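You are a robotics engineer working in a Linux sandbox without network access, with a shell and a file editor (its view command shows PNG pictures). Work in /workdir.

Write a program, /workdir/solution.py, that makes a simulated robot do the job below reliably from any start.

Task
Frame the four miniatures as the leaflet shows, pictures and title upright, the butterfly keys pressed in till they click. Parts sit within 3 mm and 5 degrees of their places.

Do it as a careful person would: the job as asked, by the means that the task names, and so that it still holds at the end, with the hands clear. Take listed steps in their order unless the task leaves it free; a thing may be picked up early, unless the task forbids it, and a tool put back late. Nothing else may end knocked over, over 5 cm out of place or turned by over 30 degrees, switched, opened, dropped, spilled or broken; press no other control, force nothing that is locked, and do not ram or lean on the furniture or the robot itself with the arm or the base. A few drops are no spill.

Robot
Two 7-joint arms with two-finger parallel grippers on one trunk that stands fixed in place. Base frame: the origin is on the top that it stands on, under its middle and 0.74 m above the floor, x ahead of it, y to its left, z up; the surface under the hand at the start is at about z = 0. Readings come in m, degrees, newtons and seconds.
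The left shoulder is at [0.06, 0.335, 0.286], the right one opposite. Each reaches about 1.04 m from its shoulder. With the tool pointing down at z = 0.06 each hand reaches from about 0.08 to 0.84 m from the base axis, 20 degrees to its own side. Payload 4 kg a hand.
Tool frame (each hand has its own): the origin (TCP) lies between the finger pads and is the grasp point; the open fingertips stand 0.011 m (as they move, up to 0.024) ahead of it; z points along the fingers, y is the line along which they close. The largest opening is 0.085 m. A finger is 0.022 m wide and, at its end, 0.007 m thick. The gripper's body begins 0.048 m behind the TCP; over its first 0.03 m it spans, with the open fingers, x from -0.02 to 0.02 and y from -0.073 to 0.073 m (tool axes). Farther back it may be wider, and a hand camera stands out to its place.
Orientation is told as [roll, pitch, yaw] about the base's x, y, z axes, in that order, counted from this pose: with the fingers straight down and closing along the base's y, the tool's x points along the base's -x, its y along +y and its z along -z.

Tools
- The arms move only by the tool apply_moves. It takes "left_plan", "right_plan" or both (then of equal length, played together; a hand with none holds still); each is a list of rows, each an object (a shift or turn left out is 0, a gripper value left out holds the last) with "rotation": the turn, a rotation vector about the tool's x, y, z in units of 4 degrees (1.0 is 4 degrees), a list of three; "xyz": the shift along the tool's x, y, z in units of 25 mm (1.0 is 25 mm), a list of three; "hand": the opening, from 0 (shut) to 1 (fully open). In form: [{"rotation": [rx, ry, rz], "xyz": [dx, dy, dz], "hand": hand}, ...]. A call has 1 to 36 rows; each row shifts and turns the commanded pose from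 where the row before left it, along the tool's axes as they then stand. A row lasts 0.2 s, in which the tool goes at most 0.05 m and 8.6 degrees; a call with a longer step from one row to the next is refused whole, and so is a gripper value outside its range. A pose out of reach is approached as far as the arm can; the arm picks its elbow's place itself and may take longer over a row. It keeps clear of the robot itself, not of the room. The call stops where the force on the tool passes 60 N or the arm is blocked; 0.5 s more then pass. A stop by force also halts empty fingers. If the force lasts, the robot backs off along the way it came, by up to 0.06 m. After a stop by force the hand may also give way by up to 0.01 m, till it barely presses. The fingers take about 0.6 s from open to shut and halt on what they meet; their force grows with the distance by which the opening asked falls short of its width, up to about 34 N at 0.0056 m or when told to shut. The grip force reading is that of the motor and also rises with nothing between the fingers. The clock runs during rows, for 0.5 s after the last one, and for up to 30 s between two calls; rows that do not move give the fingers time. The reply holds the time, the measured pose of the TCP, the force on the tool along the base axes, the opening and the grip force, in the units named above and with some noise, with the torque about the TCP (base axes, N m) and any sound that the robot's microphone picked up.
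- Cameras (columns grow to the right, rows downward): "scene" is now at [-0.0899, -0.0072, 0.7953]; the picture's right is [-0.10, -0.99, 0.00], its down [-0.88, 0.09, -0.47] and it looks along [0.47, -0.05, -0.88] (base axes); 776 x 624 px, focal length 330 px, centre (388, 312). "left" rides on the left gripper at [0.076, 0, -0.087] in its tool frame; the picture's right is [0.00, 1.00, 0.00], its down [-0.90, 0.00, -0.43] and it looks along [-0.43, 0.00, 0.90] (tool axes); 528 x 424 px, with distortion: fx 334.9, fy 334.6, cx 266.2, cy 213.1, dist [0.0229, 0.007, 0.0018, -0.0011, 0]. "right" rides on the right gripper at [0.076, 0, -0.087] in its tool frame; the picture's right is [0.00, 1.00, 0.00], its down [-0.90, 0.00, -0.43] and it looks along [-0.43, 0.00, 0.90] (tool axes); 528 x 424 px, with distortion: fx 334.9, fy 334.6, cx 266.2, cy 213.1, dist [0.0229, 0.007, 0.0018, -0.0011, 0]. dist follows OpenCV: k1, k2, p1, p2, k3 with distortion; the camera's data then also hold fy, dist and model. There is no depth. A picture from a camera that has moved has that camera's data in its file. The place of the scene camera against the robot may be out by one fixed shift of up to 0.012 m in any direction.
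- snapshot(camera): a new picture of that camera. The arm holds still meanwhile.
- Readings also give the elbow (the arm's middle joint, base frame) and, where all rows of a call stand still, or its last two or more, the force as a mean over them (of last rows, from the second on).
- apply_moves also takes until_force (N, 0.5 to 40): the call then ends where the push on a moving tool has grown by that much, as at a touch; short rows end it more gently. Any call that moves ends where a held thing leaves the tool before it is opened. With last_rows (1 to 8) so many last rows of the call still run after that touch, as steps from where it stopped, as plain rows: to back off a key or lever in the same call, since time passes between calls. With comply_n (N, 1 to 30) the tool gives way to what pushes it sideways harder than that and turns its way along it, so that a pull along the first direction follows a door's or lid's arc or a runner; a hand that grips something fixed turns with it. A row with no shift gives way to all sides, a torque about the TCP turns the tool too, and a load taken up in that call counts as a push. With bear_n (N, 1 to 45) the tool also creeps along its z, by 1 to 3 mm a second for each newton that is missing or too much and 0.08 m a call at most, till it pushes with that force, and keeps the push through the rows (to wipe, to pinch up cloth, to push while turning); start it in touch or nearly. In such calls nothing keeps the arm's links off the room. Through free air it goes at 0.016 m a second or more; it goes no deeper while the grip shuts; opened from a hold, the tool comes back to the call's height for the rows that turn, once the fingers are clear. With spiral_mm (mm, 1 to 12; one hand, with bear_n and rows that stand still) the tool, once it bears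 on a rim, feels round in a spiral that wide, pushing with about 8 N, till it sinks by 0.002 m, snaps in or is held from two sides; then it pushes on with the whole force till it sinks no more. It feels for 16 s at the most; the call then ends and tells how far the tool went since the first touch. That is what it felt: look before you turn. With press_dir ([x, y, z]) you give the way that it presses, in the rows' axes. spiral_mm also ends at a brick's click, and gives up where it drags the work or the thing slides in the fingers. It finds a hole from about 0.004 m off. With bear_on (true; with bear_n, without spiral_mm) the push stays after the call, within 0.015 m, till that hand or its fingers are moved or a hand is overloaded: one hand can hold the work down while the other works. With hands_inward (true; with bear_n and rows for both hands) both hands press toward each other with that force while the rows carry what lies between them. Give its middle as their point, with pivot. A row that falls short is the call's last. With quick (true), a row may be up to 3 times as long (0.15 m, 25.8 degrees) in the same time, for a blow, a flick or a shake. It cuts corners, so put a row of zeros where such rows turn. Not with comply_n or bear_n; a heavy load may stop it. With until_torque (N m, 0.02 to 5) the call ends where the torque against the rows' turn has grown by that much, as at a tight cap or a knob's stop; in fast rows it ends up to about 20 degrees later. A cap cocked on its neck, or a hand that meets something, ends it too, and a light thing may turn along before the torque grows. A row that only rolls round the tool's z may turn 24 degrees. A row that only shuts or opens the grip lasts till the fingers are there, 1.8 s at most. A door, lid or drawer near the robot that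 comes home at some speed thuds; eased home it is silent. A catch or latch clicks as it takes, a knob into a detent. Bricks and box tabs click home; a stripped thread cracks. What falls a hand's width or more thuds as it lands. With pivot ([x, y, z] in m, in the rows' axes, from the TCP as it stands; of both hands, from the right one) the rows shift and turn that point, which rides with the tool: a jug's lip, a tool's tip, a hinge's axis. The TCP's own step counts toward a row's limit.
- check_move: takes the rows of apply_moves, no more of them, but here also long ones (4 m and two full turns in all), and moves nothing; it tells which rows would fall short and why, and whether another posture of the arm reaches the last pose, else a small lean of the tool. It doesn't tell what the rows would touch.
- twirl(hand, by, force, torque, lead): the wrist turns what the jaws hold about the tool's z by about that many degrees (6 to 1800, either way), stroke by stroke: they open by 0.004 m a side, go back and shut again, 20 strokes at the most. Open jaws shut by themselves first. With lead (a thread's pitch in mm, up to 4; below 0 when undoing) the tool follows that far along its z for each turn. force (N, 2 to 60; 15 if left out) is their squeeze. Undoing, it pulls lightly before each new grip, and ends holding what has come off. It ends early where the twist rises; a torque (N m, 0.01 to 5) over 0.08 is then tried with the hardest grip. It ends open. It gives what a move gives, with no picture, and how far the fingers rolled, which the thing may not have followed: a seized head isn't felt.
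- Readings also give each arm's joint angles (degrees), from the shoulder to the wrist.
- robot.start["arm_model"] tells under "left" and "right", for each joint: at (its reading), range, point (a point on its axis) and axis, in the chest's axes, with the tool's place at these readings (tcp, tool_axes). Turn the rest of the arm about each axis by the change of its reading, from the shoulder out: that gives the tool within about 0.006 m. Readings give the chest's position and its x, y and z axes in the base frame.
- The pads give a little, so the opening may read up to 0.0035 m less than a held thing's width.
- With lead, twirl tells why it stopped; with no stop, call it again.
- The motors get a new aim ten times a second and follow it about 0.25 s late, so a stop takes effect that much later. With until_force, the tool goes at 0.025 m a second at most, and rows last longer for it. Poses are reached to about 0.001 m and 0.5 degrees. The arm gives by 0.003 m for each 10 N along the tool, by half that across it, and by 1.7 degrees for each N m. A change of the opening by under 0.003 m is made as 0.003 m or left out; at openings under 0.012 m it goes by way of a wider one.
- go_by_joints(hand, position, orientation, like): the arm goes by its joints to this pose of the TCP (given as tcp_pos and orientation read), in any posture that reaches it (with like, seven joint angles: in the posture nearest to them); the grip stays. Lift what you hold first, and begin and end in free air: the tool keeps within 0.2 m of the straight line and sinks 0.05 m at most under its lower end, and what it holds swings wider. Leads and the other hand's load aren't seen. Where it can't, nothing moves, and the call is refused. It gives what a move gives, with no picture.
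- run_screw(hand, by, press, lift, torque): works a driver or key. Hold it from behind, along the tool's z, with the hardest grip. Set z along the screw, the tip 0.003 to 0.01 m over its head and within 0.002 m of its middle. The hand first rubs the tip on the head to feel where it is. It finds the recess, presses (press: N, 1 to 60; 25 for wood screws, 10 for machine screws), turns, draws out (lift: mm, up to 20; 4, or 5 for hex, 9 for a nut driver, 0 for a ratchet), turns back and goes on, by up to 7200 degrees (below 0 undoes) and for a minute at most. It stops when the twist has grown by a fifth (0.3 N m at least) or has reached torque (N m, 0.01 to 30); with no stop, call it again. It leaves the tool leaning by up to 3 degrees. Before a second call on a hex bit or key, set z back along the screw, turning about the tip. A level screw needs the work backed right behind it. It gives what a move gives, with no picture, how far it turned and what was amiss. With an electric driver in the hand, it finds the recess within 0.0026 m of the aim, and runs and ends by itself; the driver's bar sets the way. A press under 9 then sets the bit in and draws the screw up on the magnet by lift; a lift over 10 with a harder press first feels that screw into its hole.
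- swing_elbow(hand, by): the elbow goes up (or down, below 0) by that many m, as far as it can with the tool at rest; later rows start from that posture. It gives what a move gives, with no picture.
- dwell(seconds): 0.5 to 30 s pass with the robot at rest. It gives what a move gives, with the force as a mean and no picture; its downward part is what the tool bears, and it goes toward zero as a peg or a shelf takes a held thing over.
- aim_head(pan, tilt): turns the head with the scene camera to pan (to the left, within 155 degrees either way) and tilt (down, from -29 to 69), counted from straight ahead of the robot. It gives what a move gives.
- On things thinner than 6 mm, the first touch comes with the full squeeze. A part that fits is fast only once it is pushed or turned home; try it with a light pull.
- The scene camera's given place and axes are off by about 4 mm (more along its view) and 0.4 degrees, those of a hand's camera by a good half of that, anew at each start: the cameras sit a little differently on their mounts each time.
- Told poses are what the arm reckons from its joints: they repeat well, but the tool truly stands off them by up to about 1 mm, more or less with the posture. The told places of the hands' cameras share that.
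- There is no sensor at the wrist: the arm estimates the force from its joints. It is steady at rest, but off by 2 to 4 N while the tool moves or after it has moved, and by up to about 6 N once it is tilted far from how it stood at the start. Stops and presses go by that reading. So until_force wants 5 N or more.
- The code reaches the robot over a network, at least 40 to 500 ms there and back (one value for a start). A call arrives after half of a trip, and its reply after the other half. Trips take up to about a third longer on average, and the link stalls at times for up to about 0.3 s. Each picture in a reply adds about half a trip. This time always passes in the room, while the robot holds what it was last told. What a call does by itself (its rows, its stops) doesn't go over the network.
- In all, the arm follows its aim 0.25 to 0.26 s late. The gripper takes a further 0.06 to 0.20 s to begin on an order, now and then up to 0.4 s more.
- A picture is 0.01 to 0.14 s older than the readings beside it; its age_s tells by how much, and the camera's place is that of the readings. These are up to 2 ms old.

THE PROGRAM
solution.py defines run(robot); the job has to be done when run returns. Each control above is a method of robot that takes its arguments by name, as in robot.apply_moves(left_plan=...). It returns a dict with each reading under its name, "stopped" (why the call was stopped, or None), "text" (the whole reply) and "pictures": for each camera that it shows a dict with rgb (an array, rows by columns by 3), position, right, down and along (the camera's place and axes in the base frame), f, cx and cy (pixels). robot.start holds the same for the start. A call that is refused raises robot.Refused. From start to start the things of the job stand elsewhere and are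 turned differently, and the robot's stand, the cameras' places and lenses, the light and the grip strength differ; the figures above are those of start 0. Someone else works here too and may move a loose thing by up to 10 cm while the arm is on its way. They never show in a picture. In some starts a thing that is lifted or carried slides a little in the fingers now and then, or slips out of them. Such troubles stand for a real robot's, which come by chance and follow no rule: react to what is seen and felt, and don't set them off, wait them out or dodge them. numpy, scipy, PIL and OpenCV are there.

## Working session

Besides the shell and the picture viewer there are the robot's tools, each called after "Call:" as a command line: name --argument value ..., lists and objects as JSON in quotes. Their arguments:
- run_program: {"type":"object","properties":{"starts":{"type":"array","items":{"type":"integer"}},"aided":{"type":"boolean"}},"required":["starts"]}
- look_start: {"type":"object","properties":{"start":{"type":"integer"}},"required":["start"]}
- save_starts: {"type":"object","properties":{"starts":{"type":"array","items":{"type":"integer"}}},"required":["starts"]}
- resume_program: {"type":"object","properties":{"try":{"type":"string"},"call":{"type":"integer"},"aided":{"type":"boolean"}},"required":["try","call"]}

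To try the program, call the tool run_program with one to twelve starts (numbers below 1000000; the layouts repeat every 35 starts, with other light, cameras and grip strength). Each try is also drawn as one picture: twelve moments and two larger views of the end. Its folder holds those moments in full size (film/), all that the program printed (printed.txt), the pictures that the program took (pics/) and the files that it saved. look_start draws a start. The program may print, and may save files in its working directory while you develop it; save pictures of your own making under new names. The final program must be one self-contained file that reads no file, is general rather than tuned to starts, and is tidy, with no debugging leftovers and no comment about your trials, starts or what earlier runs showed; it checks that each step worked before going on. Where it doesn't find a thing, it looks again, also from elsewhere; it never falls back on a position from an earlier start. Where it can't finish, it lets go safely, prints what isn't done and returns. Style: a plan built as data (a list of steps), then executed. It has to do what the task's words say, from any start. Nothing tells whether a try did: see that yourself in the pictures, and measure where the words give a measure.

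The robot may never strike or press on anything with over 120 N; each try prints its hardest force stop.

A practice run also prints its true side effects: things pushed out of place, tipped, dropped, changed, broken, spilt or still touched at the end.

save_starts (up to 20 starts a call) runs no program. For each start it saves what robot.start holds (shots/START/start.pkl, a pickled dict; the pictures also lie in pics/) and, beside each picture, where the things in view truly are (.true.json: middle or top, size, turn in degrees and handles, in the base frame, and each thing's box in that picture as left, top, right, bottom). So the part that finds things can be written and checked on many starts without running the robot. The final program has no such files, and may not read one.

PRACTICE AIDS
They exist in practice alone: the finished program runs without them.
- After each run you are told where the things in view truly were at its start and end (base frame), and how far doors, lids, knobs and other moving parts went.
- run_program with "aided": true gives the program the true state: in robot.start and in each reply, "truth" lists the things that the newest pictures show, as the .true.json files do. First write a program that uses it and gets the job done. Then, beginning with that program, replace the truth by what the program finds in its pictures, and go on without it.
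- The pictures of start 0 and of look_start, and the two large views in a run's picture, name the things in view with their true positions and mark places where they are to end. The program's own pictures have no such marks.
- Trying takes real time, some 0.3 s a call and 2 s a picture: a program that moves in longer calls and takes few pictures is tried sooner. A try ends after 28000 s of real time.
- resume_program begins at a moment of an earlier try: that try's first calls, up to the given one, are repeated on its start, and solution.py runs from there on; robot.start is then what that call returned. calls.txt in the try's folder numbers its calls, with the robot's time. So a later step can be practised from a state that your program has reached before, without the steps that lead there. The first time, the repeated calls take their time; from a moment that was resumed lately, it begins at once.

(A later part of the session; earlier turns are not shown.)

```bash
cd /workdir; f(){ grep -v "     fit" runs/032_start$1/log.txt | grep "$2" -B$3 | head -$4 | cut -c1-200; echo ----; }; f 214 "met something" 5 20; f 231 "met something" 4 12;  f 232 "met something" 3 10; grep -v "     fit" runs/032_start210/log.txt | grep ">> laid .*True" -B11 | head -42 | cut -c1-200
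```

```text
40 go_by l  t 116.6 [605.1, 477.4, 359.1] [-42.1, 29.9, -161.5] F [1.2, -2.2, -0.7] w 84.9 0.1 [9, 30, 0, 77, 52, 78, -53]  
41 go_by l  t 119.5 [656.3, 34.3, 284.0] [-37.3, 51.5, 157.1] F [1.7, -2.3, 0.5] w 84.9 0.1 [33, 42, -27, 84, 86, 72, -91]  
42 go_by l  t 122.9 [277.5, -361.7, 67.6] [-0.3, 60.0, 138.5] F [1.5, -0.5, 0.3] w 84.9 0.0 [74, 63, -24, 91, 120, 59, -139]  
43 apply l  t 124.2 [339.3, -415.9, 46.5] [-0.4, 60.0, 138.5] F [0.9, -1.3, -0.9] w 68.8 0.2 [71, 69, -22, 76, 120, 51, -131]  
44 apply l {'until_force': 8.0} t 126.8 [339.3, -416.3, 25.1] [0.1, 59.5, 138.8] F [0.7, -1.4, 6.1] w 68.8 0.0 [71, 72, -22, 75, 121, 50, -132]  
>> upset: the fingers met something beside the yellow miniature
--
58 go_by l  t 165.3 [611.0, 479.7, 359.1] [-40.7, 29.9, -160.8] F [1.5, -1.1, 0.5] w 84.9 0.0 [9, 30, 0, 76, 50, 78, -52]  
59 go_by l  t 168.0 [663.0, 32.1, 284.6] [-36.5, 51.6, 157.8] F [1.1, -1.2, -0.3] w 84.9 0.2 [33, 42, -26, 83, 86, 72, -90]  
60 go_by l  t 171.4 [283.7, -366.4, 68.3] [-0.3, 59.9, 138.5] F [1.2, -0.6, 1.2] w 84.9 0.0 [74, 63, -24, 90, 120, 58, -138]  
61 apply l  t 172.7 [345.9, -420.6, 46.7] [-0.4, 59.8, 138.5] F [0.8, -0.8, 0.2] w 68.8 0.0 [70, 70, -22, 74, 119, 50, -129]  
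62 apply l {'until_force': 8.0} t 175.4 [345.4, -421.3, 24.7] [-0.1, 59.3, 138.5] F [0.7, 0.7, 5.8] w 68.8 0.1 [70, 72, -22, 73, 120, 50, -130]  
>> upset: the fingers met something beside the yellow miniature
--
76 go_by l  t 215.3 [599.5, 476.8, 358.8] [-42.0, 29.6, -161.1] F [0.4, -0.4, 0.5] w 84.9 0.1 [10, 29, 0, 78, 51, 79, -54]  
77 go_by l  t 218.1 [649.4, 36.3, 283.4] [-37.8, 51.5, 157.2] F [1.1, -1.2, 0.9] w 84.9 0.0 [33, 42, -27, 86, 86, 73, -92]  
78 go_by l  t 221.6 [270.2, -354.6, 68.6] [-0.3, 60.0, 138.3] F [2.0, -0.7, 0.5] w 84.9 0.1 [75, 62, -24, 92, 120, 60, -141]  
79 apply l  t 222.8 [332.0, -409.3, 46.6] [-0.4, 59.9, 138.3] F [1.1, -0.6, 0.2] w 62.8 0.1 [71, 69, -22, 78, 120, 51, -132]  
80 apply l {'until_force': 8.0} t 225.5 [331.6, -409.3, 25.0] [0.1, 59.5, 138.5] F [0.6, -1.4, 5.3] w 62.8 0.1 [71, 71, -22, 77, 122, 51, -134]  
>> upset: the fingers met something beside the yellow miniature
----
87 snapshot right
88 apply r  t 290.2 [700.1, 116.2, 46.7] [0.1, 60.1, -90.0] F [-1.6, 1.1, 1.0] w 68.8 0.1 [7, 79, -24, 49, -48, 52, 110]  
89 snapshot right
90 apply r {'until_force': 8.0} t 293.3 [701.1, 115.9, 25.3] [0.4, 59.4, -90.0] F [-3.3, 0.6, 7.5] w 68.8 0.1 [8, 80, -22, 48, -49, 51, 112]  
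>> fit the yellow miniature: the fingers met something beside the yellow miniature
--
104 snapshot right
105 apply r  t 334.1 [701.2, 124.4, 47.0] [0.0, 60.1, -90.2] F [-2.4, 1.9, 0.8] w 68.8 0.0 [8, 79, -23, 48, -49, 52, 110]  
106 snapshot right
107 apply r {'until_force': 8.0} t 337.3 [702.1, 124.6, 25.2] [0.3, 59.4, -90.2] F [-2.0, 0.9, 8.1] w 68.8 0.0 [9, 81, -23, 47, -48, 51, 111]  
>> fit the yellow miniature: the fingers met something beside the yellow miniature
--
----
169 go_by l  t 430.8 [390.6, 429.3, 68.9] [0.2, 59.9, 90.1] F [-2.7, 0.7, -1.7] w 84.8 0.1 [-74, 69, -44, 95, -3, 68, 130]  
170 apply l  t 432.1 [390.4, 346.7, 47.0] [0.3, 59.9, 90.1] F [-1.7, 0.2, -2.5] w 68.8 0.0 [-70, 71, -45, 106, -5, 53, 128]  
171 apply l {'until_force': 8.0} t 435.0 [390.1, 347.3, 25.5] [-0.1, 59.5, 89.8] F [-2.3, 0.2, -3.1] w 68.8 0.3 [-69, 73, -44, 106, -3, 51, 129] stopped in row 10 (left hand): touch 
>> upset: the fingers met something beside the blue miniature
--
181 go_by l  t 461.9 [390.1, 421.0, 68.5] [0.1, 60.1, 89.9] F [-1.8, -0.7, -2.7] w 84.8 0.0 [-73, 69, -44, 96, -4, 67, 130]  
182 apply l  t 463.1 [389.8, 337.7, 47.1] [0.3, 60.1, 90.0] F [-1.5, 0.1, -3.2] w 68.8 0.0 [-69, 71, -45, 107, -5, 52, 129]  
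183 apply l {'until_force': 8.0} t 465.9 [390.2, 338.3, 25.4] [-0.2, 59.4, 89.6] F [-2.1, 0.3, -2.8] w 68.8 0.0 [-68, 73, -44, 107, -4, 50, 129] stopped in row 10 (left hand): touch 
>> upset: the fingers met something beside the blue miniature
----
38 snapshot right
39 go_by r  t 123.9 [561.2, -373.2, 113.1] [0.3, 20.0, -61.3] F [-0.9, 1.5, -0.9] w 85.3 0.0 [-28, 50, -28, 76, 5, 70, 124]  
40 apply r  t 125.1 [545.6, -344.4, 49.5] [0.2, 20.0, -61.3] F [0.2, -0.4, 2.0] w 69.2 0.2 [-26, 53, -27, 84, 6, 58, 122]  
41 apply r {'until_force': 8.0} t 127.8 [545.3, -345.1, 23.4] [0.2, 20.0, -61.3] F [-0.7, 1.8, 2.4] w 69.2 0.0 [-26, 56, -26, 84, 7, 56, 122]  
42 apply r  t 129.7 [545.4, -345.1, 23.7] [0.3, 20.0, -61.3] F [-0.6, 2.0, 2.9] w 56.0 25.0 [-26, 56, -26, 84, 7, 56, 122]  
43 apply r  t 131.4 [545.6, -345.2, 84.1] [0.3, 20.0, -61.4] F [-1.6, 0.2, -0.3] w 56.0 24.9 [-27, 50, -28, 83, 5, 62, 122]  
44 go_by r  t 134.3 [267.1, -349.7, 83.6] [0.0, 20.0, 0.3] F [0.7, 1.0, 1.0] w 56.0 24.7 [-46, 45, -63, 128, 41, 59, 134]  
45 apply r  t 135.1 [266.8, -349.9, 53.6] [0.0, 20.1, 0.1] F [-1.4, 0.3, 1.3] w 56.0 24.5 [-43, 48, -58, 130, 46, 54, 130]  
46 apply r {'until_force': 6} t 138.2 [266.9, -350.1, 23.5] [0.1, 20.1, 0.1] F [1.2, 1.0, 2.4] w 56.0 25.2 [-40, 52, -53, 131, 51, 50, 127] stopped in row 12 (right hand): touch 
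47 apply r  t 139.9 [266.9, -350.2, 23.5] [0.1, 20.1, 0.1] F [1.0, 0.9, 2.0] w 60.8 0.0 [-40, 52, -53, 131, 51, 50, 127]  
48 apply r  t 141.4 [278.3, -349.6, 56.5] [0.1, 20.0, 0.1] F [-0.7, 0.8, -2.2] w 61.2 0.0 [-43, 49, -58, 128, 45, 56, 132]  
>> laid yellow miniature MINIATURE True [259.89, -350.09, 0.0, 0.0, 0.0, 0.0] False
--
52 go_by r  t 159.4 [259.7, -250.5, 67.9] [0.2, 60.2, 90.2] F [0.3, -0.2, -1.8] w 85.3 0.1 [91, 64, 45, 116, -4, 62, -133]  
53 apply r  t 160.7 [259.7, -333.1, 46.8] [0.3, 60.2, 90.2] F [1.9, 1.7, -1.9] w 69.2 0.1 [85, 68, 45, 128, -4, 44, -130]  
54 apply r {'until_force': 8.0} t 163.3 [259.8, -333.1, 20.9] [0.3, 60.2, 90.3] F [2.2, -0.3, 0.7] w 68.7 0.0 [84, 72, 42, 126, -6, 42, -131]  
55 apply r  t 165.2 [259.7, -333.0, 21.1] [0.1, 60.0, 90.1] F [0.4, 0.9, 0.4] w 56.0 24.6 [84, 71, 43, 127, -6, 42, -131]  
56 apply r  t 166.9 [259.5, -332.6, 81.4] [0.2, 59.9, 90.2] F [1.7, 0.6, -1.7] w 56.0 24.6 [87, 62, 48, 129, 0, 47, -130]  
57 go_by r  t 169.1 [220.2, -346.9, 145.8] [51.8, 34.7, 129.6] F [0.3, 0.4, -1.7] w 56.0 24.7 [60, 43, 30, 125, 12, 68, -105]  
58 go_by r  t 174.8 [280.1, -350.0, 99.1] [0.2, -50.2, 179.6] F [-2.3, 1.8, 0.9] w 56.0 25.2 [-18, 50, -24, 104, 14, 81, -15]  
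59 apply r  t 175.6 [279.8, -349.7, 69.1] [0.3, -50.2, 179.6] F [-0.8, 3.7, 1.4] w 56.0 24.5 [-18, 54, -23, 104, 15, 77, -16]  
60 apply r {'until_force': 6} t 178.8 [279.7, -350.3, 39.7] [0.1, -50.3, 179.7] F [-1.2, 2.6, 1.4] w 56.0 25.0 [-17, 58, -22, 103, 16, 74, -16] stopped in row 13 (right hand): touch 
61 apply r  t 180.0 [279.6, -350.3, 39.7] [0.3, -49.9, 179.6] F [-1.0, 2.6, 0.2] w 60.8 0.0 [-17, 57, -22, 104, 16, 74, -16]  
62 apply r  t 181.5 [306.1, -349.6, 62.3] [0.3, -49.8, 179.6] F [-1.5, 1.4, -1.7] w 60.8 0.0 [-16, 56, -22, 98, 14, 80, -15]  
>> laid yellow miniature MINIATURE True [254.25, -350.09, 0.0, 0.0, 0.0, 90.0] False
--
73 snapshot left
74 apply l  t 226.5 [282.4, -350.9, 48.0] [0.0, 0.0, 89.8] F [-0.8, -1.2, 1.4] w 69.2 0.0 [68, 75, -20, 23, 19, 83, 14]  
75 snapshot left
76 apply l {'until_force': 8.0} t 229.4 [282.5, -350.8, 20.7] [0.1, -0.1, 89.8] F [-0.4, 0.0, 2.2] w 68.7 0.0 [68, 77, -20, 24, 19, 80, 14]  
77 apply l  t 231.3 [282.5, -350.4, 20.8] [0.1, -0.1, 89.8] F [-0.2, 0.0, 1.6] w 56.0 24.9 [68, 77, -20, 25, 19, 80, 14]  
78 apply l  t 233.0 [282.2, -350.9, 82.1] [0.1, -0.1, 89.7] F [-0.1, -1.0, -0.9] w 56.0 24.9 [69, 74, -20, 19, 19, 88, 15]  
79 go_by l  t 238.3 [260.2, -350.4, 81.0] [-0.1, -0.1, 0.1] F [0.0, -0.1, -0.3] w 56.0 24.6 [69, 72, -23, 26, 22, 84, 101]  
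80 apply l  t 239.3 [260.3, -349.8, 50.2] [-0.1, -0.1, 0.1] F [-1.2, 0.0, 0.3] w 56.0 24.8 [69, 73, -23, 28, 22, 80, 100]  
81 apply l {'until_force': 6} t 242.6 [260.3, -350.0, 20.8] [-0.1, -0.1, 0.1] F [-0.4, 1.3, 1.0] w 56.0 24.9 [69, 75, -23, 30, 23, 77, 100] stopped in row 13 (left hand): touch 
82 apply l  t 243.9 [260.2, -350.0, 20.7] [-0.1, -0.1, 0.1] F [-0.4, 1.2, 0.5] w 60.8 0.0 [69, 75, -23, 30, 23, 77, 100]  
83 apply l  t 245.5 [260.1, -350.2, 56.2] [-0.1, -0.1, 0.1] F [-0.5, 0.5, -0.7] w 61.2 0.0 [69, 73, -23, 28, 22, 81, 100]  
>> laid yellow miniature MINIATURE True [259.89, -350.09, 0.0, 0.0, 0.0, 0.0] False
--
91 apply r  t 267.0 [260.1, -333.1, 47.0] [0.3, 60.1, 90.1] F [-0.6, 0.8, -1.3] w 68.7 0.0 [85, 68, 45, 128, -3, 44, -131]  
92 snapshot right
93 apply r {'until_force': 8.0} t 269.9 [260.8, -332.5, 20.9] [0.1, 60.1, 90.1] F [1.1, 0.7, 0.9] w 68.7 0.0 [84, 71, 42, 126, -6, 42, -131]  
```

```bash
cd /workdir; f(){ grep -v "     fit" runs/032_start$1/log.txt | grep "$2" -B$3 -A$5 | head -$4 | cut -c1-190; echo ----; }; f 221 "no free way" 9 22 2; f 226 "no free way\|slipped" 7 60 1
```

```text
47 apply r {'until_force': 8.0} t 145.7 [507.1, -470.8, 23.4] [0.2, -20.0, 168.2] F [-0.5, 0.6, 1.7] w 69.1 0.0 [-28, 57, -22, 78, 20, 69, -10]  
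48 apply r  t 147.9 [507.3, -470.8, 24.3] [0.1, -19.9, 168.2] F [-0.8, 0.7, 1.1] w 56.0 41.8 [-28, 57, -22, 78, 20, 69, -10]  
49 apply r  t 149.8 [506.9, -470.5, 84.9] [0.0, -20.1, 168.3] F [0.8, 1.3, -0.9] w 56.0 41.0 [-28, 52, -23, 76, 18, 76, -9]  
50 go_by r  t 152.1 [345.8, -476.8, 142.5] [-25.9, -47.5, 157.4] F [2.3, 0.0, -3.5] w 56.0 41.7 [-53, 54, -24, 83, -2, 95, -4]  
51 go_by_joints REFUSED it found no way there; nothing moved
52 go_by_joints REFUSED it found no way there; nothing moved
53 go_by_joints REFUSED it found no way there; nothing moved
54 go_by r  t 156.4 [276.8, -470.8, 357.0] [-112.7, -59.9, -177.0] F [-1.0, 1.4, -4.6] w 56.0 41.8 [-92, 51, -28, 105, -38, 111, -6]  
55 go_by_joints REFUSED it found no way there; nothing moved
>> upset: there is no free way for the arm
56 go_by r  t 161.4 [260.6, -557.9, 83.8] [0.0, -20.1, 89.8] F [1.1, -0.6, -1.0] w 56.0 41.5 [-80, 36, -30, 115, 7, 49, -42]  
57 apply r  t 162.5 [259.7, -556.9, 54.3] [0.0, -19.9, 90.2] F [2.2, 0.2, 0.9] w 56.0 41.9 [-80, 40, -29, 117, 10, 44, -44]  
--
80 apply r  t 204.0 [259.4, -557.5, 49.5] [-0.1, 20.0, -89.5] F [1.4, 1.0, 0.7] w 69.1 0.1 [-81, 42, -31, 116, 13, 44, 134]  
81 apply r {'until_force': 8.0} t 206.9 [259.8, -558.8, 23.9] [-0.1, 20.0, -89.5] F [0.8, -0.6, 1.9] w 69.1 0.1 [-80, 45, -30, 117, 14, 40, 133]  
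82 apply r  t 208.9 [259.8, -559.0, 24.2] [-0.1, 20.0, -89.5] F [0.8, -0.5, 2.2] w 56.0 42.1 [-80, 45, -30, 117, 14, 40, 133]  
83 apply r  t 211.0 [259.6, -558.7, 84.8] [-0.1, 20.0, -89.5] F [1.0, -0.8, -1.3] w 56.0 42.2 [-83, 37, -34, 115, 10, 50, 134]  
84 go_by_joints REFUSED it found no way there; nothing moved
85 go_by_joints REFUSED it found no way there; nothing moved
86 go_by_joints REFUSED it found no way there; nothing moved
87 go_by r  t 222.4 [242.7, -450.5, 328.0] [-64.8, -80.0, 128.4] F [-1.3, 0.7, -4.0] w 56.0 41.5 [-103, 40, -28, 115, -33, 100, -21]  
88 go_by_joints REFUSED it found no way there; nothing moved
----
77 apply l  t 243.8 [289.8, 431.6, 24.1] [0.0, -19.9, -179.7] F [1.0, -0.5, 0.6] w 56.0 39.9 [-36, 42, -27, 124, 33, 43, -17]  
78 apply l  t 245.6 [289.5, 430.5, 84.1] [0.0, -19.9, -179.7] F [0.4, 0.2, -1.3] w 56.0 39.8 [-41, 34, -33, 122, 27, 52, -12]  
79 go_by_joints REFUSED it found no way there; nothing moved
80 go_by_joints REFUSED it found no way there; nothing moved
81 go_by l  t 249.7 [240.4, 383.8, 207.4] [67.5, -63.4, -158.1] F [-1.3, -2.2, -1.8] w 56.0 39.6 [-82, 52, -25, 116, -20, 86, 1]  
82 go_by_joints REFUSED it found no way there; nothing moved
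83 go_by_joints REFUSED it found no way there; nothing moved
>> fit the yellow miniature: there is no free way for the arm
84 go_by l  t 252.1 [213.0, 370.4, 175.6] [46.5, -59.7, -152.8] F [-0.5, -1.8, -0.4] w 0.0 19.0 [-76, 49, -27, 118, -11, 80, -2] stopped (left hand): the held thing left the tool; the comman
>> fit the yellow miniature: the yellow miniature slipped out of the fingers
85 apply l  t 254.1 [213.0, 370.2, 175.5] [46.7, -59.8, -152.8] F [0.1, -2.1, -0.3] w 85.1 0.0 [-76, 49, -27, 118, -11, 80, -2]  
--
148 apply r {'until_force': 8.0} t 406.3 [438.9, 493.4, 20.8] [0.0, 60.1, -112.3] F [1.2, 0.3, 1.7] w 69.2 0.0 [51, 81, -35, 56, 149, 17, -115]  
149 apply r  t 408.2 [438.8, 493.4, 20.8] [0.0, 60.1, -112.3] F [1.5, 0.3, 1.8] w 56.0 40.0 [51, 81, -35, 56, 149, 17, -115]  
150 apply r  t 410.1 [437.9, 493.2, 81.6] [0.0, 60.0, -112.3] F [2.1, 3.5, -1.0] w 56.0 39.6 [52, 73, -30, 59, 138, 14, -112]  
151 go_by_joints REFUSED it found no way there; nothing moved
152 go_by_joints REFUSED it found no way there; nothing moved
153 go_by_joints REFUSED it found no way there; nothing moved
154 go_by_joints REFUSED it found no way there; nothing moved
>> upset: there is no free way for the arm
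155 go_by r  t 419.1 [454.5, 422.7, 141.6] [3.7, 39.9, -103.3] F [1.9, 2.5, -1.9] w 56.0 39.5 [51, 62, -24, 52, 22, 30, 5]  
--
186 go_by l  t 492.1 [440.2, 412.8, 68.2] [-0.5, 59.8, -90.3] F [-0.1, 0.9, 2.7] w 85.1 0.2 [55, 64, 44, 112, 22, 43, -131]  
187 apply l  t 493.6 [440.0, 495.7, 46.9] [0.1, 60.1, -90.0] F [0.4, -1.9, 1.7] w 69.2 0.0 [48, 69, 49, 117, 25, 28, -131]  
188 apply l {'until_force': 8.0} t 496.4 [440.0, 494.9, 20.4] [0.1, 60.1, -90.0] F [1.2, -0.7, 2.9] w 69.2 0.0 [47, 73, 46, 116, 26, 27, -135]  
189 apply l  t 498.0 [440.0, 494.9, 20.7] [0.1, 60.1, -90.1] F [0.9, -0.5, 2.9] w 56.0 39.6 [47, 73, 46, 116, 26, 27, -135]  
190 apply l  t 499.8 [439.9, 494.9, 81.4] [0.2, 60.0, -90.0] F [2.2, 0.5, 0.2] w 56.0 40.0 [49, 64, 50, 118, 28, 30, -130]  
191 go_by l  t 503.1 [373.8, 510.3, 146.6] [-53.4, 25.6, -148.7] F [0.6, 0.1, 0.8] w 56.0 39.7 [32, 43, 30, 120, 43, 53, -86]  
192 go_by l  t 506.4 [374.7, 525.5, 118.8] [-39.5, 1.3, -179.0] F [0.4, 0.5, 1.6] w 0.0 27.6 [8, 29, 10, 131, 65, 39, -59] stopped (left hand): the held thing left the tool; the commanded po
>> upset: the blue miniature slipped out of the fingers
193 apply l  t 508.2 [374.6, 525.5, 118.8] [-39.5, 1.3, -178.9] F [0.3, 0.5, 1.7] w 85.1 0.2 [8, 29, 10, 131, 65, 39, -59]  
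----
```

```bash
cd /workdir && wc -l parts/*.py && ls dev runs | head -100
```

```text
   89 parts/a_geometry.py
  124 parts/b_shapes.py
  219 parts/c_vision.py
  239 parts/d_arms.py
  174 parts/e_kinds.py
  188 parts/f_motion.py
  179 parts/g_telling.py
  597 parts/h_job.py
 1809 total
dev:
build.py
ed.py
final_v1.py
final_v2.py
fuzz.py
hooks.py
kin0.py
lib0.py
lib1.py
mont.py
ortho0.py
parts_v1
parts_v2
parts_v3
res007.py
show.sh
smoke.py
src.py
util.py
x_flip.py
x_lean.py
x_mould.py
x_roll.py
x_survey.py

runs:
002_start1
003_start0
004_start0
005_start0
006_start13
007_start0
008_start0
008_start1
008_start4
009_start0
010_start1
010_start2
010_start3
010_start4
010_start5
010_start6
010_start7
010_start8
011_start1
011_start10
011_start11
011_start12
011_start3
011_start4
011_start6
011_start9
012_start0
012_start11
012_start13
012_start14
012_start15
012_start16
012_start17
012_start18
012_start19
012_start2
012_start5
012_start7
013_start11
013_start13
013_start14
013_start15
013_start16
013_start17
013_start18
013_start19
014_start11
014_start13
014_start14
014_start15
014_start16
014_start17
014_start18
014_start19
015_start11
015_start13
015_start14
015_start15
015_start16
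015_start17
015_start18
015_start19
016_start16
016_start17
016_start19
016_start3
016_start8
016_start9
017_start16
017_start18
017_start19
017_start3
017_start8
```

```bash
cd /workdir && cat parts/e_kinds.py && cat parts/g_telling.py
```

```text
# ---------------------------------------------------------------- parts and how to hold them

@dataclass(frozen=True, eq=False)
class Kind:
    name: str
    shape: Prism
    colour: str
    spins: dict             # turns of the hand about the part in which it can be gripped, with their costs
    tips: tuple             # heights of the fingertips above the part's underside, best first
    offsets: tuple          # places along the part at which it can be gripped, best first
    max_tilt: float
    period: int             # the turn after which its outline repeats
    look: tuple             # shift and turn of the tool, in its own axes, from the grip to the look
    hover: tuple            # from the seat to where it is measured: backward, sideways, inward, up
    entry: float            # height above the seat at which it first meets the frame
    stop: float = 0.0       # height above the seat at which it is let go
    turns: tuple = (0,)     # turns in which it may sit
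    small: bool = False     # it could not be got out of the gap between the pictures and the mouldings
    tumbled: bool = False   # it has to be rolled over before it can be fitted
    roll: float = 70.0      # set down rolled this far, it tips onto another face
    min_tilt: float = -30   # of the hand that sets it down


MINIATURES = {colour: Kind(f'{colour} miniature', MINIATURE, colour, spins={0: 0, 90: 0, 180: 0, 270: 0},
                           tips=(5, 7.5), offsets=(0, 9, -9), max_tilt=20, period=90,
                           look=(0, 0, -95), hover=(0, 0, 0, 55), entry=3)
              for colour in ('green', 'yellow', 'red', 'blue')}
MOULDINGS = Kind('moulding', MOULDING, 'dark wood', spins={0: 0, 180: 0},
                 tips=(8, 13), offsets=(10, 25, 45, -15), max_tilt=40, period=360,
                 look=(15, 0, -130), hover=(15, 0, 50, 48), entry=10)
KEYS = Kind('butterfly key', KEY, 'pale wood', spins={90: 0, 270: 0, 0: 14, 180: 14},
            tips=(6, 7.5), offsets=(0,), max_tilt=20, period=180,
            look=(0, 0, -80), hover=(15, 36, 0, 30), entry=9.5, stop=4, turns=(0, 180), small=True)
TITLE = Kind('title plate', PLATE, 'brass', spins={0: 0, 180: 0, 90: 18, 270: 18},
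             tips=(2.5,), offsets=(0, 14, -14), max_tilt=20, period=180,
             look=(0, 0, -80), hover=(15, 0, -48, 28), entry=9, small=True)
TUMBLED_KEYS = [replace(KEYS, shape=shape, tips=(2.5, 7.5, 10.5), max_tilt=40, turns=(0,), tumbled=True)
                for shape in (KEY_UPSIDE_DOWN, KEY_ON_SIDE, KEY_ON_END)]
TUMBLED_TITLES = [replace(TITLE, shape=shape, spins={90: 0, 270: 0}, tips=tips, max_tilt=40, tumbled=True)
                  for shape, tips in ((PLATE, (1.5,)), (PLATE_ON_SIDE, (2.5, 7)))]
TUMBLED_MOULDINGS = [replace(MOULDINGS, shape=shape, tips=(17,), offsets=(0,), max_tilt=20, period=180,
                             look=(0, 95, -135, 35), tumbled=True, roll=48)
                     for shape in (MOULDING_ON_SHORT_SIDE, MOULDING_ON_LONG_SIDE)]
FACE_DOWN = [(kind, [replace(kind, colour='canvas', tips=(1.5,), max_tilt=60, tumbled=True, roll=110, min_tilt=-50)])
             for kind in MINIATURES.values()]
WAYS_TO_LIE = {kind.name: [kind] + ways for kind, ways in
               ((KEYS, TUMBLED_KEYS), (TITLE, TUMBLED_TITLES), (MOULDINGS, TUMBLED_MOULDINGS), *FACE_DOWN)}
# How each kind is sought from high above: the steps in place and turn, and the least score.
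SURVEY = ([(MOULDINGS, 3, 4, 0.68)] + [(kind, 3, 10, 0.62) for kind in MINIATURES.values()]
          + [(TITLE, 2, 8, 0.7), (KEYS, 2, 30, 0.9)])
TILT_COST = {0: 0, 10: 2, 20: 4, -10: 5, 30: 6, -20: 9, 40: 10, 60: 12}


@dataclass(eq=False)
class Part:
    """What is believed about a loose part."""
    kind: Kind
    pose: np.ndarray
    pinned: bool = None     # None until a moulding has been seen from near
    lost: bool = False      # it may lie somewhere near this pose, in any way
    sure: bool = False      # the face on which it lies has been seen from very near

    @property
    def askew(self):
        return self.pose[2, 3] > 1 or lean_of(self.pose) > 1


@dataclass
class Grasp:
    tool: np.ndarray        # the tool's pose in the part's frame
    width: float            # of the part between the fingers
    opening: float          # of the fingers as they come down
    cost: float
    lean: float = 0.0       # of the hand about the part's length; the shutting fingers tip the part as far
    hand: str = None
    turn: int = 0           # of the part in its seat
    joints: np.ndarray = None       # at the look before the grip
    stopover: np.ndarray = None     # where the part is laid down, if it cannot go straight to its seat

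    def on(self, part, height=0.0):
        """The tool's pose this high over the grip on a part."""
        lift = (self.opening / 2 + 7) * abs(math.sin(math.radians(self.lean)))
        return part.pose @ pose(z=lift, roll=self.lean) @ pose(z=height) @ self.tool


def rolled(kind, T):
    """A part that lies at T, rolled about its length so that it stands on an edge."""
    middle = pose(z=kind.shape.height / 2)
    R = T @ middle @ pose(roll=kind.roll) @ inv(middle)
    return raised(R, -carry(R, kind.shape.corners)[:, 2].min())


def grip_pose(width, spin, tilt, offset, tip):
    """The tool's pose in a part's frame, with the lowest corner of the fingers at height `tip`."""
    height = tip + 11 * abs(math.sin(math.radians(tilt)))
    return pose(yaw=spin) @ pose(-offset, 0, height, pitch=tilt) @ DOWN @ pose(z=-fingertip(width))


def hand_overlap(T, width, opening, obstacles):
    """How deep the hand at pose T reaches into the bench or the (prism, pose) obstacles."""
    tip, outer = fingertip(width), opening / 2
    points = carry(T, np.vstack([box((-11, 0, 11), (-outer - 7, -width / 2 - 1, width / 2 + 1, outer + 7), [tip]),
                                 box((-8, 8), (-outer - 13, outer + 13), [tip - 4]),
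                                 box((-11, 11), (-outer - 7, outer + 7), (tip - 12, tip - 24)),
                                 box((-15, 15), (-outer - 22, outer + 22), [tip - 36]),
                                 box((-20, 20), (-50, 0, 50), [-48]), box([95], (-20, 20), [-80])]))
    worst = max(0.0, 1 - points[:, 2].min())
    for prism, place in obstacles:
        if math.dist(place[:2, 3], T[:2, 3]) < prism.radius + 130:
            local = carry(inv(place), points)
            local = local[local[:, 2] < prism.height + 1]
            worst = np.minimum(prism.depth(local) + 1.5, prism.height + 1 - local[:, 2]).max(initial=worst)
    return worst


def load_balls(kind, tool):
    """Balls in the tool's frame round a held part."""
    radius = kind.shape.height / 2
    ends = max(0, kind.shape.half[0] - radius)
    return moved_balls(inv(tool), balls_between((-ends, 0, radius), (ends, 0, radius), radius))


def seating_poses(kind, seat, tool):
    """The tool's poses where the camera sees both the held part and its seat, at the seat, and at the look after."""
    backward, sideways, inward, up = kind.hover
    T = seat @ tool
    ahead = T[:3, 0] * (1, 1, 0) / np.linalg.norm(T[:2, 0])
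    hover = pose(*(-backward * ahead + sideways * T[:3, 1] + inward * seat[:3, 1] + (0, 0, up))) @ T
    return [hover, T, raised(T, SAFE_HEIGHT) if kind.tumbled else T @ pose(*kind.look)]


def grips(part, obstacles, failed, anyhow):
    """The ways to grip a part, cheapest first; with `anyhow` also those that only serve to move it on the bench."""
    kind, options = part.kind, []
    offsets = kind.offsets + ((5, -5) if kind.small else (-45,)) * anyhow
    leans = (0, 18, -18) if anyhow and kind is MOULDINGS else (0,)
    for spin, tilt, lean, (rank, offset) in itertools.product(kind.spins, TILT_COST, leans, enumerate(offsets)):
        length, width = 2 * np.roll(kind.shape.half, spin // 90)
        tips = kind.tips if abs(tilt) <= kind.max_tilt and not lean else (2.5,) * anyhow
        if tips and abs(offset) < length / 2:
            variants = []
            for (place, tip), (narrow, gap) in itertools.product(enumerate(tips), enumerate((13, 7))):
                cost = kind.spins[spin] + TILT_COST[tilt] + abs(lean) + 2 * rank + 1.5 * place + narrow
                tool, opening = grip_pose(width, spin, tilt, offset, tip), min(width + gap, FULL_OPENING)
                grasp = Grasp(tool, width, opening, cost, lean)
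                overlap = hand_overlap(grasp.on(part), width, opening, obstacles)
                repeats = sum(np.less(apart(grasp.on(part), T), (6, 8)).all() for T in failed)
                variants.append(replace(grasp, cost=cost + 8 * repeats + (12 + 3 * overlap) * (overlap > 0)))
            options.append(min(variants, key=lambda grasp: grasp.cost))
    return sorted(options, key=lambda grasp: grasp.cost)


def choose_grasp(room, part, options, seat, joints_now, busy):
    """The cheapest of these grips with which one hand can take the part and put it at `seat`, or None."""
    kind, best = part.kind, None
    for grasp, hand in itertools.product(options, HANDS):
        cost = grasp.cost + 2 * (hand != busy)
        tilt, roll = np.degrees(np.arcsin((seat @ grasp.tool)[2, :2]))
        level = abs(roll) < 5 or kind in TUMBLED_MOULDINGS
        if best and cost >= best.cost or not (level and kind.min_tilt - 1 < tilt < 51):
            continue
        grip, balls = grasp.on(part), hand_balls(grasp.opening)
        pick, at_pick = room.posture(hand, [grip @ pose(*kind.look), grip, raised(grip, SAFE_HEIGHT)], balls)
        for turn in kind.turns if at_pick is not None else ():
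            goal = seat @ pose(yaw=turn)
            place, at_place = room.posture(hand, seating_poses(kind, goal, grasp.tool), balls)
            if at_place is not None:
                travel = abs(at_pick - joints_now[hand]).max() + abs(at_place - at_pick).max()
                total = cost + pick + place + travel / 100
                if not best or total < best.cost:
                    best = replace(grasp, cost=total, hand=hand, turn=turn, joints=at_pick)
    return best


# ---------------------------------------------------------------- making things out

def blankness(view, T, start, end):
    """How bright a stretch of the plate's line of lettering is against the brass beside it."""
    along = np.arange(start, end, 0.4)
    line, beside = (view.brightness(T, along, across, PLATE.height).mean()
                    for across in (np.arange(-2, 2.1, 0.5), (-6, -5, 5, 6)))
    return line / (beside + 1)


def shows_peg_holes(view, T):
    """Whether a moulding on its side has two dark dots, as far apart as the pegs, on its face towards y."""
    face = view.brightness(T @ pose(y=MOULDING.height / 2, roll=90), np.arange(-85, 86), np.arange(13, 20), 0)
    darkest = cv2.blur(face, (3, 3)).min(axis=0)
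    return np.maximum(darkest[:-100], darkest[100:]).min() < 0.68 * np.median(face)


def upright(view, kind, T):
    """The pose turned so that its y points to the top of the picture, the title or a moulding on its side."""
    def sky(T):
        across, band = np.arange(-24, 25, 2.0), np.arange(12, 25, 2.0)
        upper, lower = (view.brightness(T, across, side * band, MINIATURE.height).mean() for side in (1, -1))
        return upper - lower

    def word_gap(T):
        return blankness(view, T, -7.6, -6)

    if kind.shape is MINIATURE:
        return max(quarter_turns(T), key=sky)
    if kind in TUMBLED_MOULDINGS:
        facing = T @ pose(yaw=180 * (carry(inv(T), view.pose[:3, 3])[1] < 0))
        return facing @ pose(yaw=180 * shows_peg_holes(view, facing))
    return max((T, T @ pose(yaw=180)), key=word_gap) if kind is TITLE else T


def has_pins(view, T):
    """Whether something stands out from a moulding at both places of the pins."""
    def contrast(place):
        pin, beside = (view.sample(view.tones, view.project(carry(T @ place, points)))
                       for points in (box((-1.5, 0, 1.5), (-1.5, 0, 1.5), (24, 27, 30)),
                                      box((-16, -12, 12, 16), (-2, 0, 2), [MOULDING.height])))
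        return np.percentile(np.linalg.norm(pin - np.median(beside, axis=0), axis=1), 80)

    return bool(min(contrast(place) for _, place in PINS) > 0.2)


def likely_poses(view, kind, centre, half, floor, least):
    step, turn = max(1.0, kind.shape.radius / 50), min(10, round(300 / kind.shape.radius))
    yaws = range(0, kind.period, turn)
    found = sweep(view, kind.shape, kind.colour, pose(*centre, floor), (half, half), step, yaws, 3)
    return [T for score, T in found if score > least]


def right_face(view, kind, sighting):
    """Whether a miniature or a flat plate shows its front or its bare back as this kind does, a plate its holes too."""
    if kind.shape is MINIATURE:
        return (colour_share(view, MINIATURE, 'canvas', sighting.pose) > 0.8) == kind.tumbled
    return (kind.shape is not PLATE or sighting.seen < 0.75
            or (blankness(view, sighting.pose, -26, 26) > 0.94) == kind.tumbled
            and refine([view], HOLES, sighting.pose, (0.5, 0.5, 0.05, 0.02, 0.02, 0.5), ()).support > 0.3)


def genuine(view, kind, sighting, least=None):
    """Whether a sighting has the edges, the colour, all the sides and the face of this kind of part."""
    return (sighting.support > (least or (0.68 if kind.name == KEYS.name else 0.56))
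            and sighting.seen > 0.75 * kind.tumbled
            and colour_share(view, kind.shape, kind.colour, sighting.pose) > (0.2 if kind.shape is MINIATURE else 0.35)
            and weakest_side(view, kind.shape, sighting.pose) > 0.22
            and right_face(view, kind, sighting))


def distinct(found, obstacles=()):
    """The (kind, sighting) pairs, likeliest first, without those that overlap a likelier one."""
    def likelihood(pair):
        kind, sighting = pair
        underside, ground = ground_under(kind.shape, sighting.pose, obstacles, 2)
        level_and_free = lean_of(sighting.pose) < 0.5 and (underside > ground - 4).all()
        return (sighting.support + 0.1 * level_and_free - 0.04 * kind.tumbled
                - 0.08 * (kind.shape in (KEY_ON_END, PLATE_ON_SIDE)))

    kept = []
    for kind, sighting in sorted(found, key=likelihood, reverse=True):
        face = carry(sighting.pose, kind.shape.face[::5])
        if all((better.shape.depth(carry(inv(seen.pose), face)) > -2).mean() < 0.15 for better, seen in kept):
            kept.append((kind, sighting))
    return kept


def ground_under(prism, T, obstacles, margin=0.0):
    """The heights of points on a prism's underside, and of the obstacles that reach `margin` beneath them."""
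    points = carry(T, np.vstack([prism.feet[::2], prism.face[::12] * (1, 1, 0)]))
    ground = np.zeros(len(points))
    for obstacle, P in obstacles:
        if math.dist(P[:2, 3], T[:2, 3]) < prism.radius + obstacle.radius:
            over = obstacle.depth(carry(inv(P), points)) > margin
            ground[over] = np.maximum(ground[over], P[2, 3] + obstacle.height)
    return points[:, 2], ground


def lying(view, prism, guess):
    """The fit of a part that lies on the bench.  One with mitred ends is also sought along its length."""
    fit = refine([view], prism, guess)
    reach = {MOULDING: 20, MOULDING_ON_LONG_SIDE: 40}.get(prism)
    if not reach or fit.support < 0.5:
        return fit
    return max((refine([view], prism, fit.pose @ pose(x), rings=()) for x in range(-reach, reach + 1, 4)),
               key=lambda sighting: sighting.support)


def resting(views, prism, guess, obstacles):
    """The fit of a part that lies on some of the obstacles, or None."""
    fit = refine(views, prism, refine(views[:1], prism, guess, ASKEW).pose, ASKEW)
    underside, ground = ground_under(prism, fit.pose, obstacles)
    if fit.seen < 0.8 or not ground.any() or abs((underside - ground).min()) > 11 or underside.min() < -4:
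        return None
    if np.ptp(ground) == 0 and ground[0] > BOARD.height + 5:
        return refine(views, prism, pose(*fit.pose[:2, 3], ground[0], yaw=yaw_of(fit.pose)), rings=(3,))
    return fit


def spot(views, kinds, centre, half, frame, supports=(), guesses=(), seated=()):
    """The parts of these kinds, as (kind, sighting), that lie round `centre` beside the frame or on a support.

    `seated` gives the corners of such parts that sit in the frame and do not count."""
    found = []
    for kind, floor in itertools.product(kinds, (0, 12, 26, 37) if supports else (0,)):
        for T in [*guesses, *likely_poses(views[0], kind, centre, half, floor, 0.45)]:
            if floor == 0 and not ground_under(kind.shape, T, frame, 6)[1].any():
                found.append((kind, lying(views[0], kind.shape, T), None))
            if ground_under(kind.shape, T, supports, -3)[1].max() > max(0, floor - 5):
                found.append((kind, resting(views, kind.shape, T, supports), 0.78 if kind.tumbled else None))
    found = [(kind, fit) for kind, fit, least in found if fit and genuine(views[0], kind, fit, least)
             and all(views[0].overlap(carry(fit.pose, kind.shape.face), corners) < 0.45 for corners in seated)]
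    shapes = [kind.shape for kind in kinds] + [prism for prism, _ in frame]
    return distinct(found, [(prism, P) for prism, P in supports if prism not in shapes])


def solve_camera(views, tools, rough):
    """A hand camera's true pose on its tool and the board's pose, from pictures of the pegs."""
    centres, pixels = np.array([carry(T, (0, 0, 5)) for T in PEGS]), []
    for view in views:
        [(_, back)] = sweep(view, BOARD, 'black', raised(rough, -BOARD.height), (40, 40), 2, range(-4, 5, 2))
        pegs = refine([view], Group((PEG, T) for T in PEGS), raised(back, BOARD.height),
                      (6, 6, 8, 1, 1, 3), (4, 8), (0, -6, 6))
        if pegs.support < 0.6:
            raise Trouble('the pegs are not to be seen')
        pixels.append(view.project(carry(pegs.pose, centres)))

    def misses(x):
        points = carry(rough @ pose(x[6], x[7], yaw=x[8]), centres)
        errors = [(view.pixels(carry(inv(view.pose @ pose(*x[:6])), points)) - at)[view.shows(at)].ravel()
                  for view, at in zip(views, pixels)]
        return np.concatenate([np.concatenate(errors) / 0.25, x / (4, 4, 5, 0.4, 0.4, 0.4, 30, 30, 5)])

    x = least_squares(misses, np.zeros(9)).x
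    return inv(tools[0]) @ views[0].pose @ pose(*x[:6]), rough @ pose(x[6], x[7], yaw=x[8])


def held_pose(view, kind, expected, tool):
    """A held part's pose.  The jaws fix it across; between them it may have slid down or swung."""
    jaws = pose(yaw=90 * round(yaw_of(inv(expected) @ tool @ DOWN) / 90))
    shape, guess = Group([(IN_HAND[kind.shape], inv(jaws))]), expected @ jaws
    across, twist = (0.1, 0.03) if kind is KEYS else (2, 1.0)
    starts = [(pose(x), (2, 0.1, 0.1)) for x in (0, -2, 2, -4, 4)]
    starts += [(pose(z=z), (0.03, 2, 0.03)) for z in (0, -2, -3.5, -5)]
    if kind is not KEYS:
        starts += [(pose(x, 0, z, pitch=pitch), (6, 5, 10))
                   for x in (0, -4, 4) for z in (0, -4) for pitch in (0, -5, 5)]

    def likelihood(sighting):
        slip = inv(guess) @ sighting.pose
        along, _, down = abs(slip[:3, 3])
        return sighting.support - 0.04 * max(0, along - 1) - 0.015 * down - 0.03 * lean_of(slip)

    best = max((refine([view], shape, guess @ start, (along, across, down, 0.1, swing, twist), (1.5,))
                for start, (along, down, swing) in starts), key=likelihood)
    return replace(best, pose=best.pose @ inv(jaws))
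```

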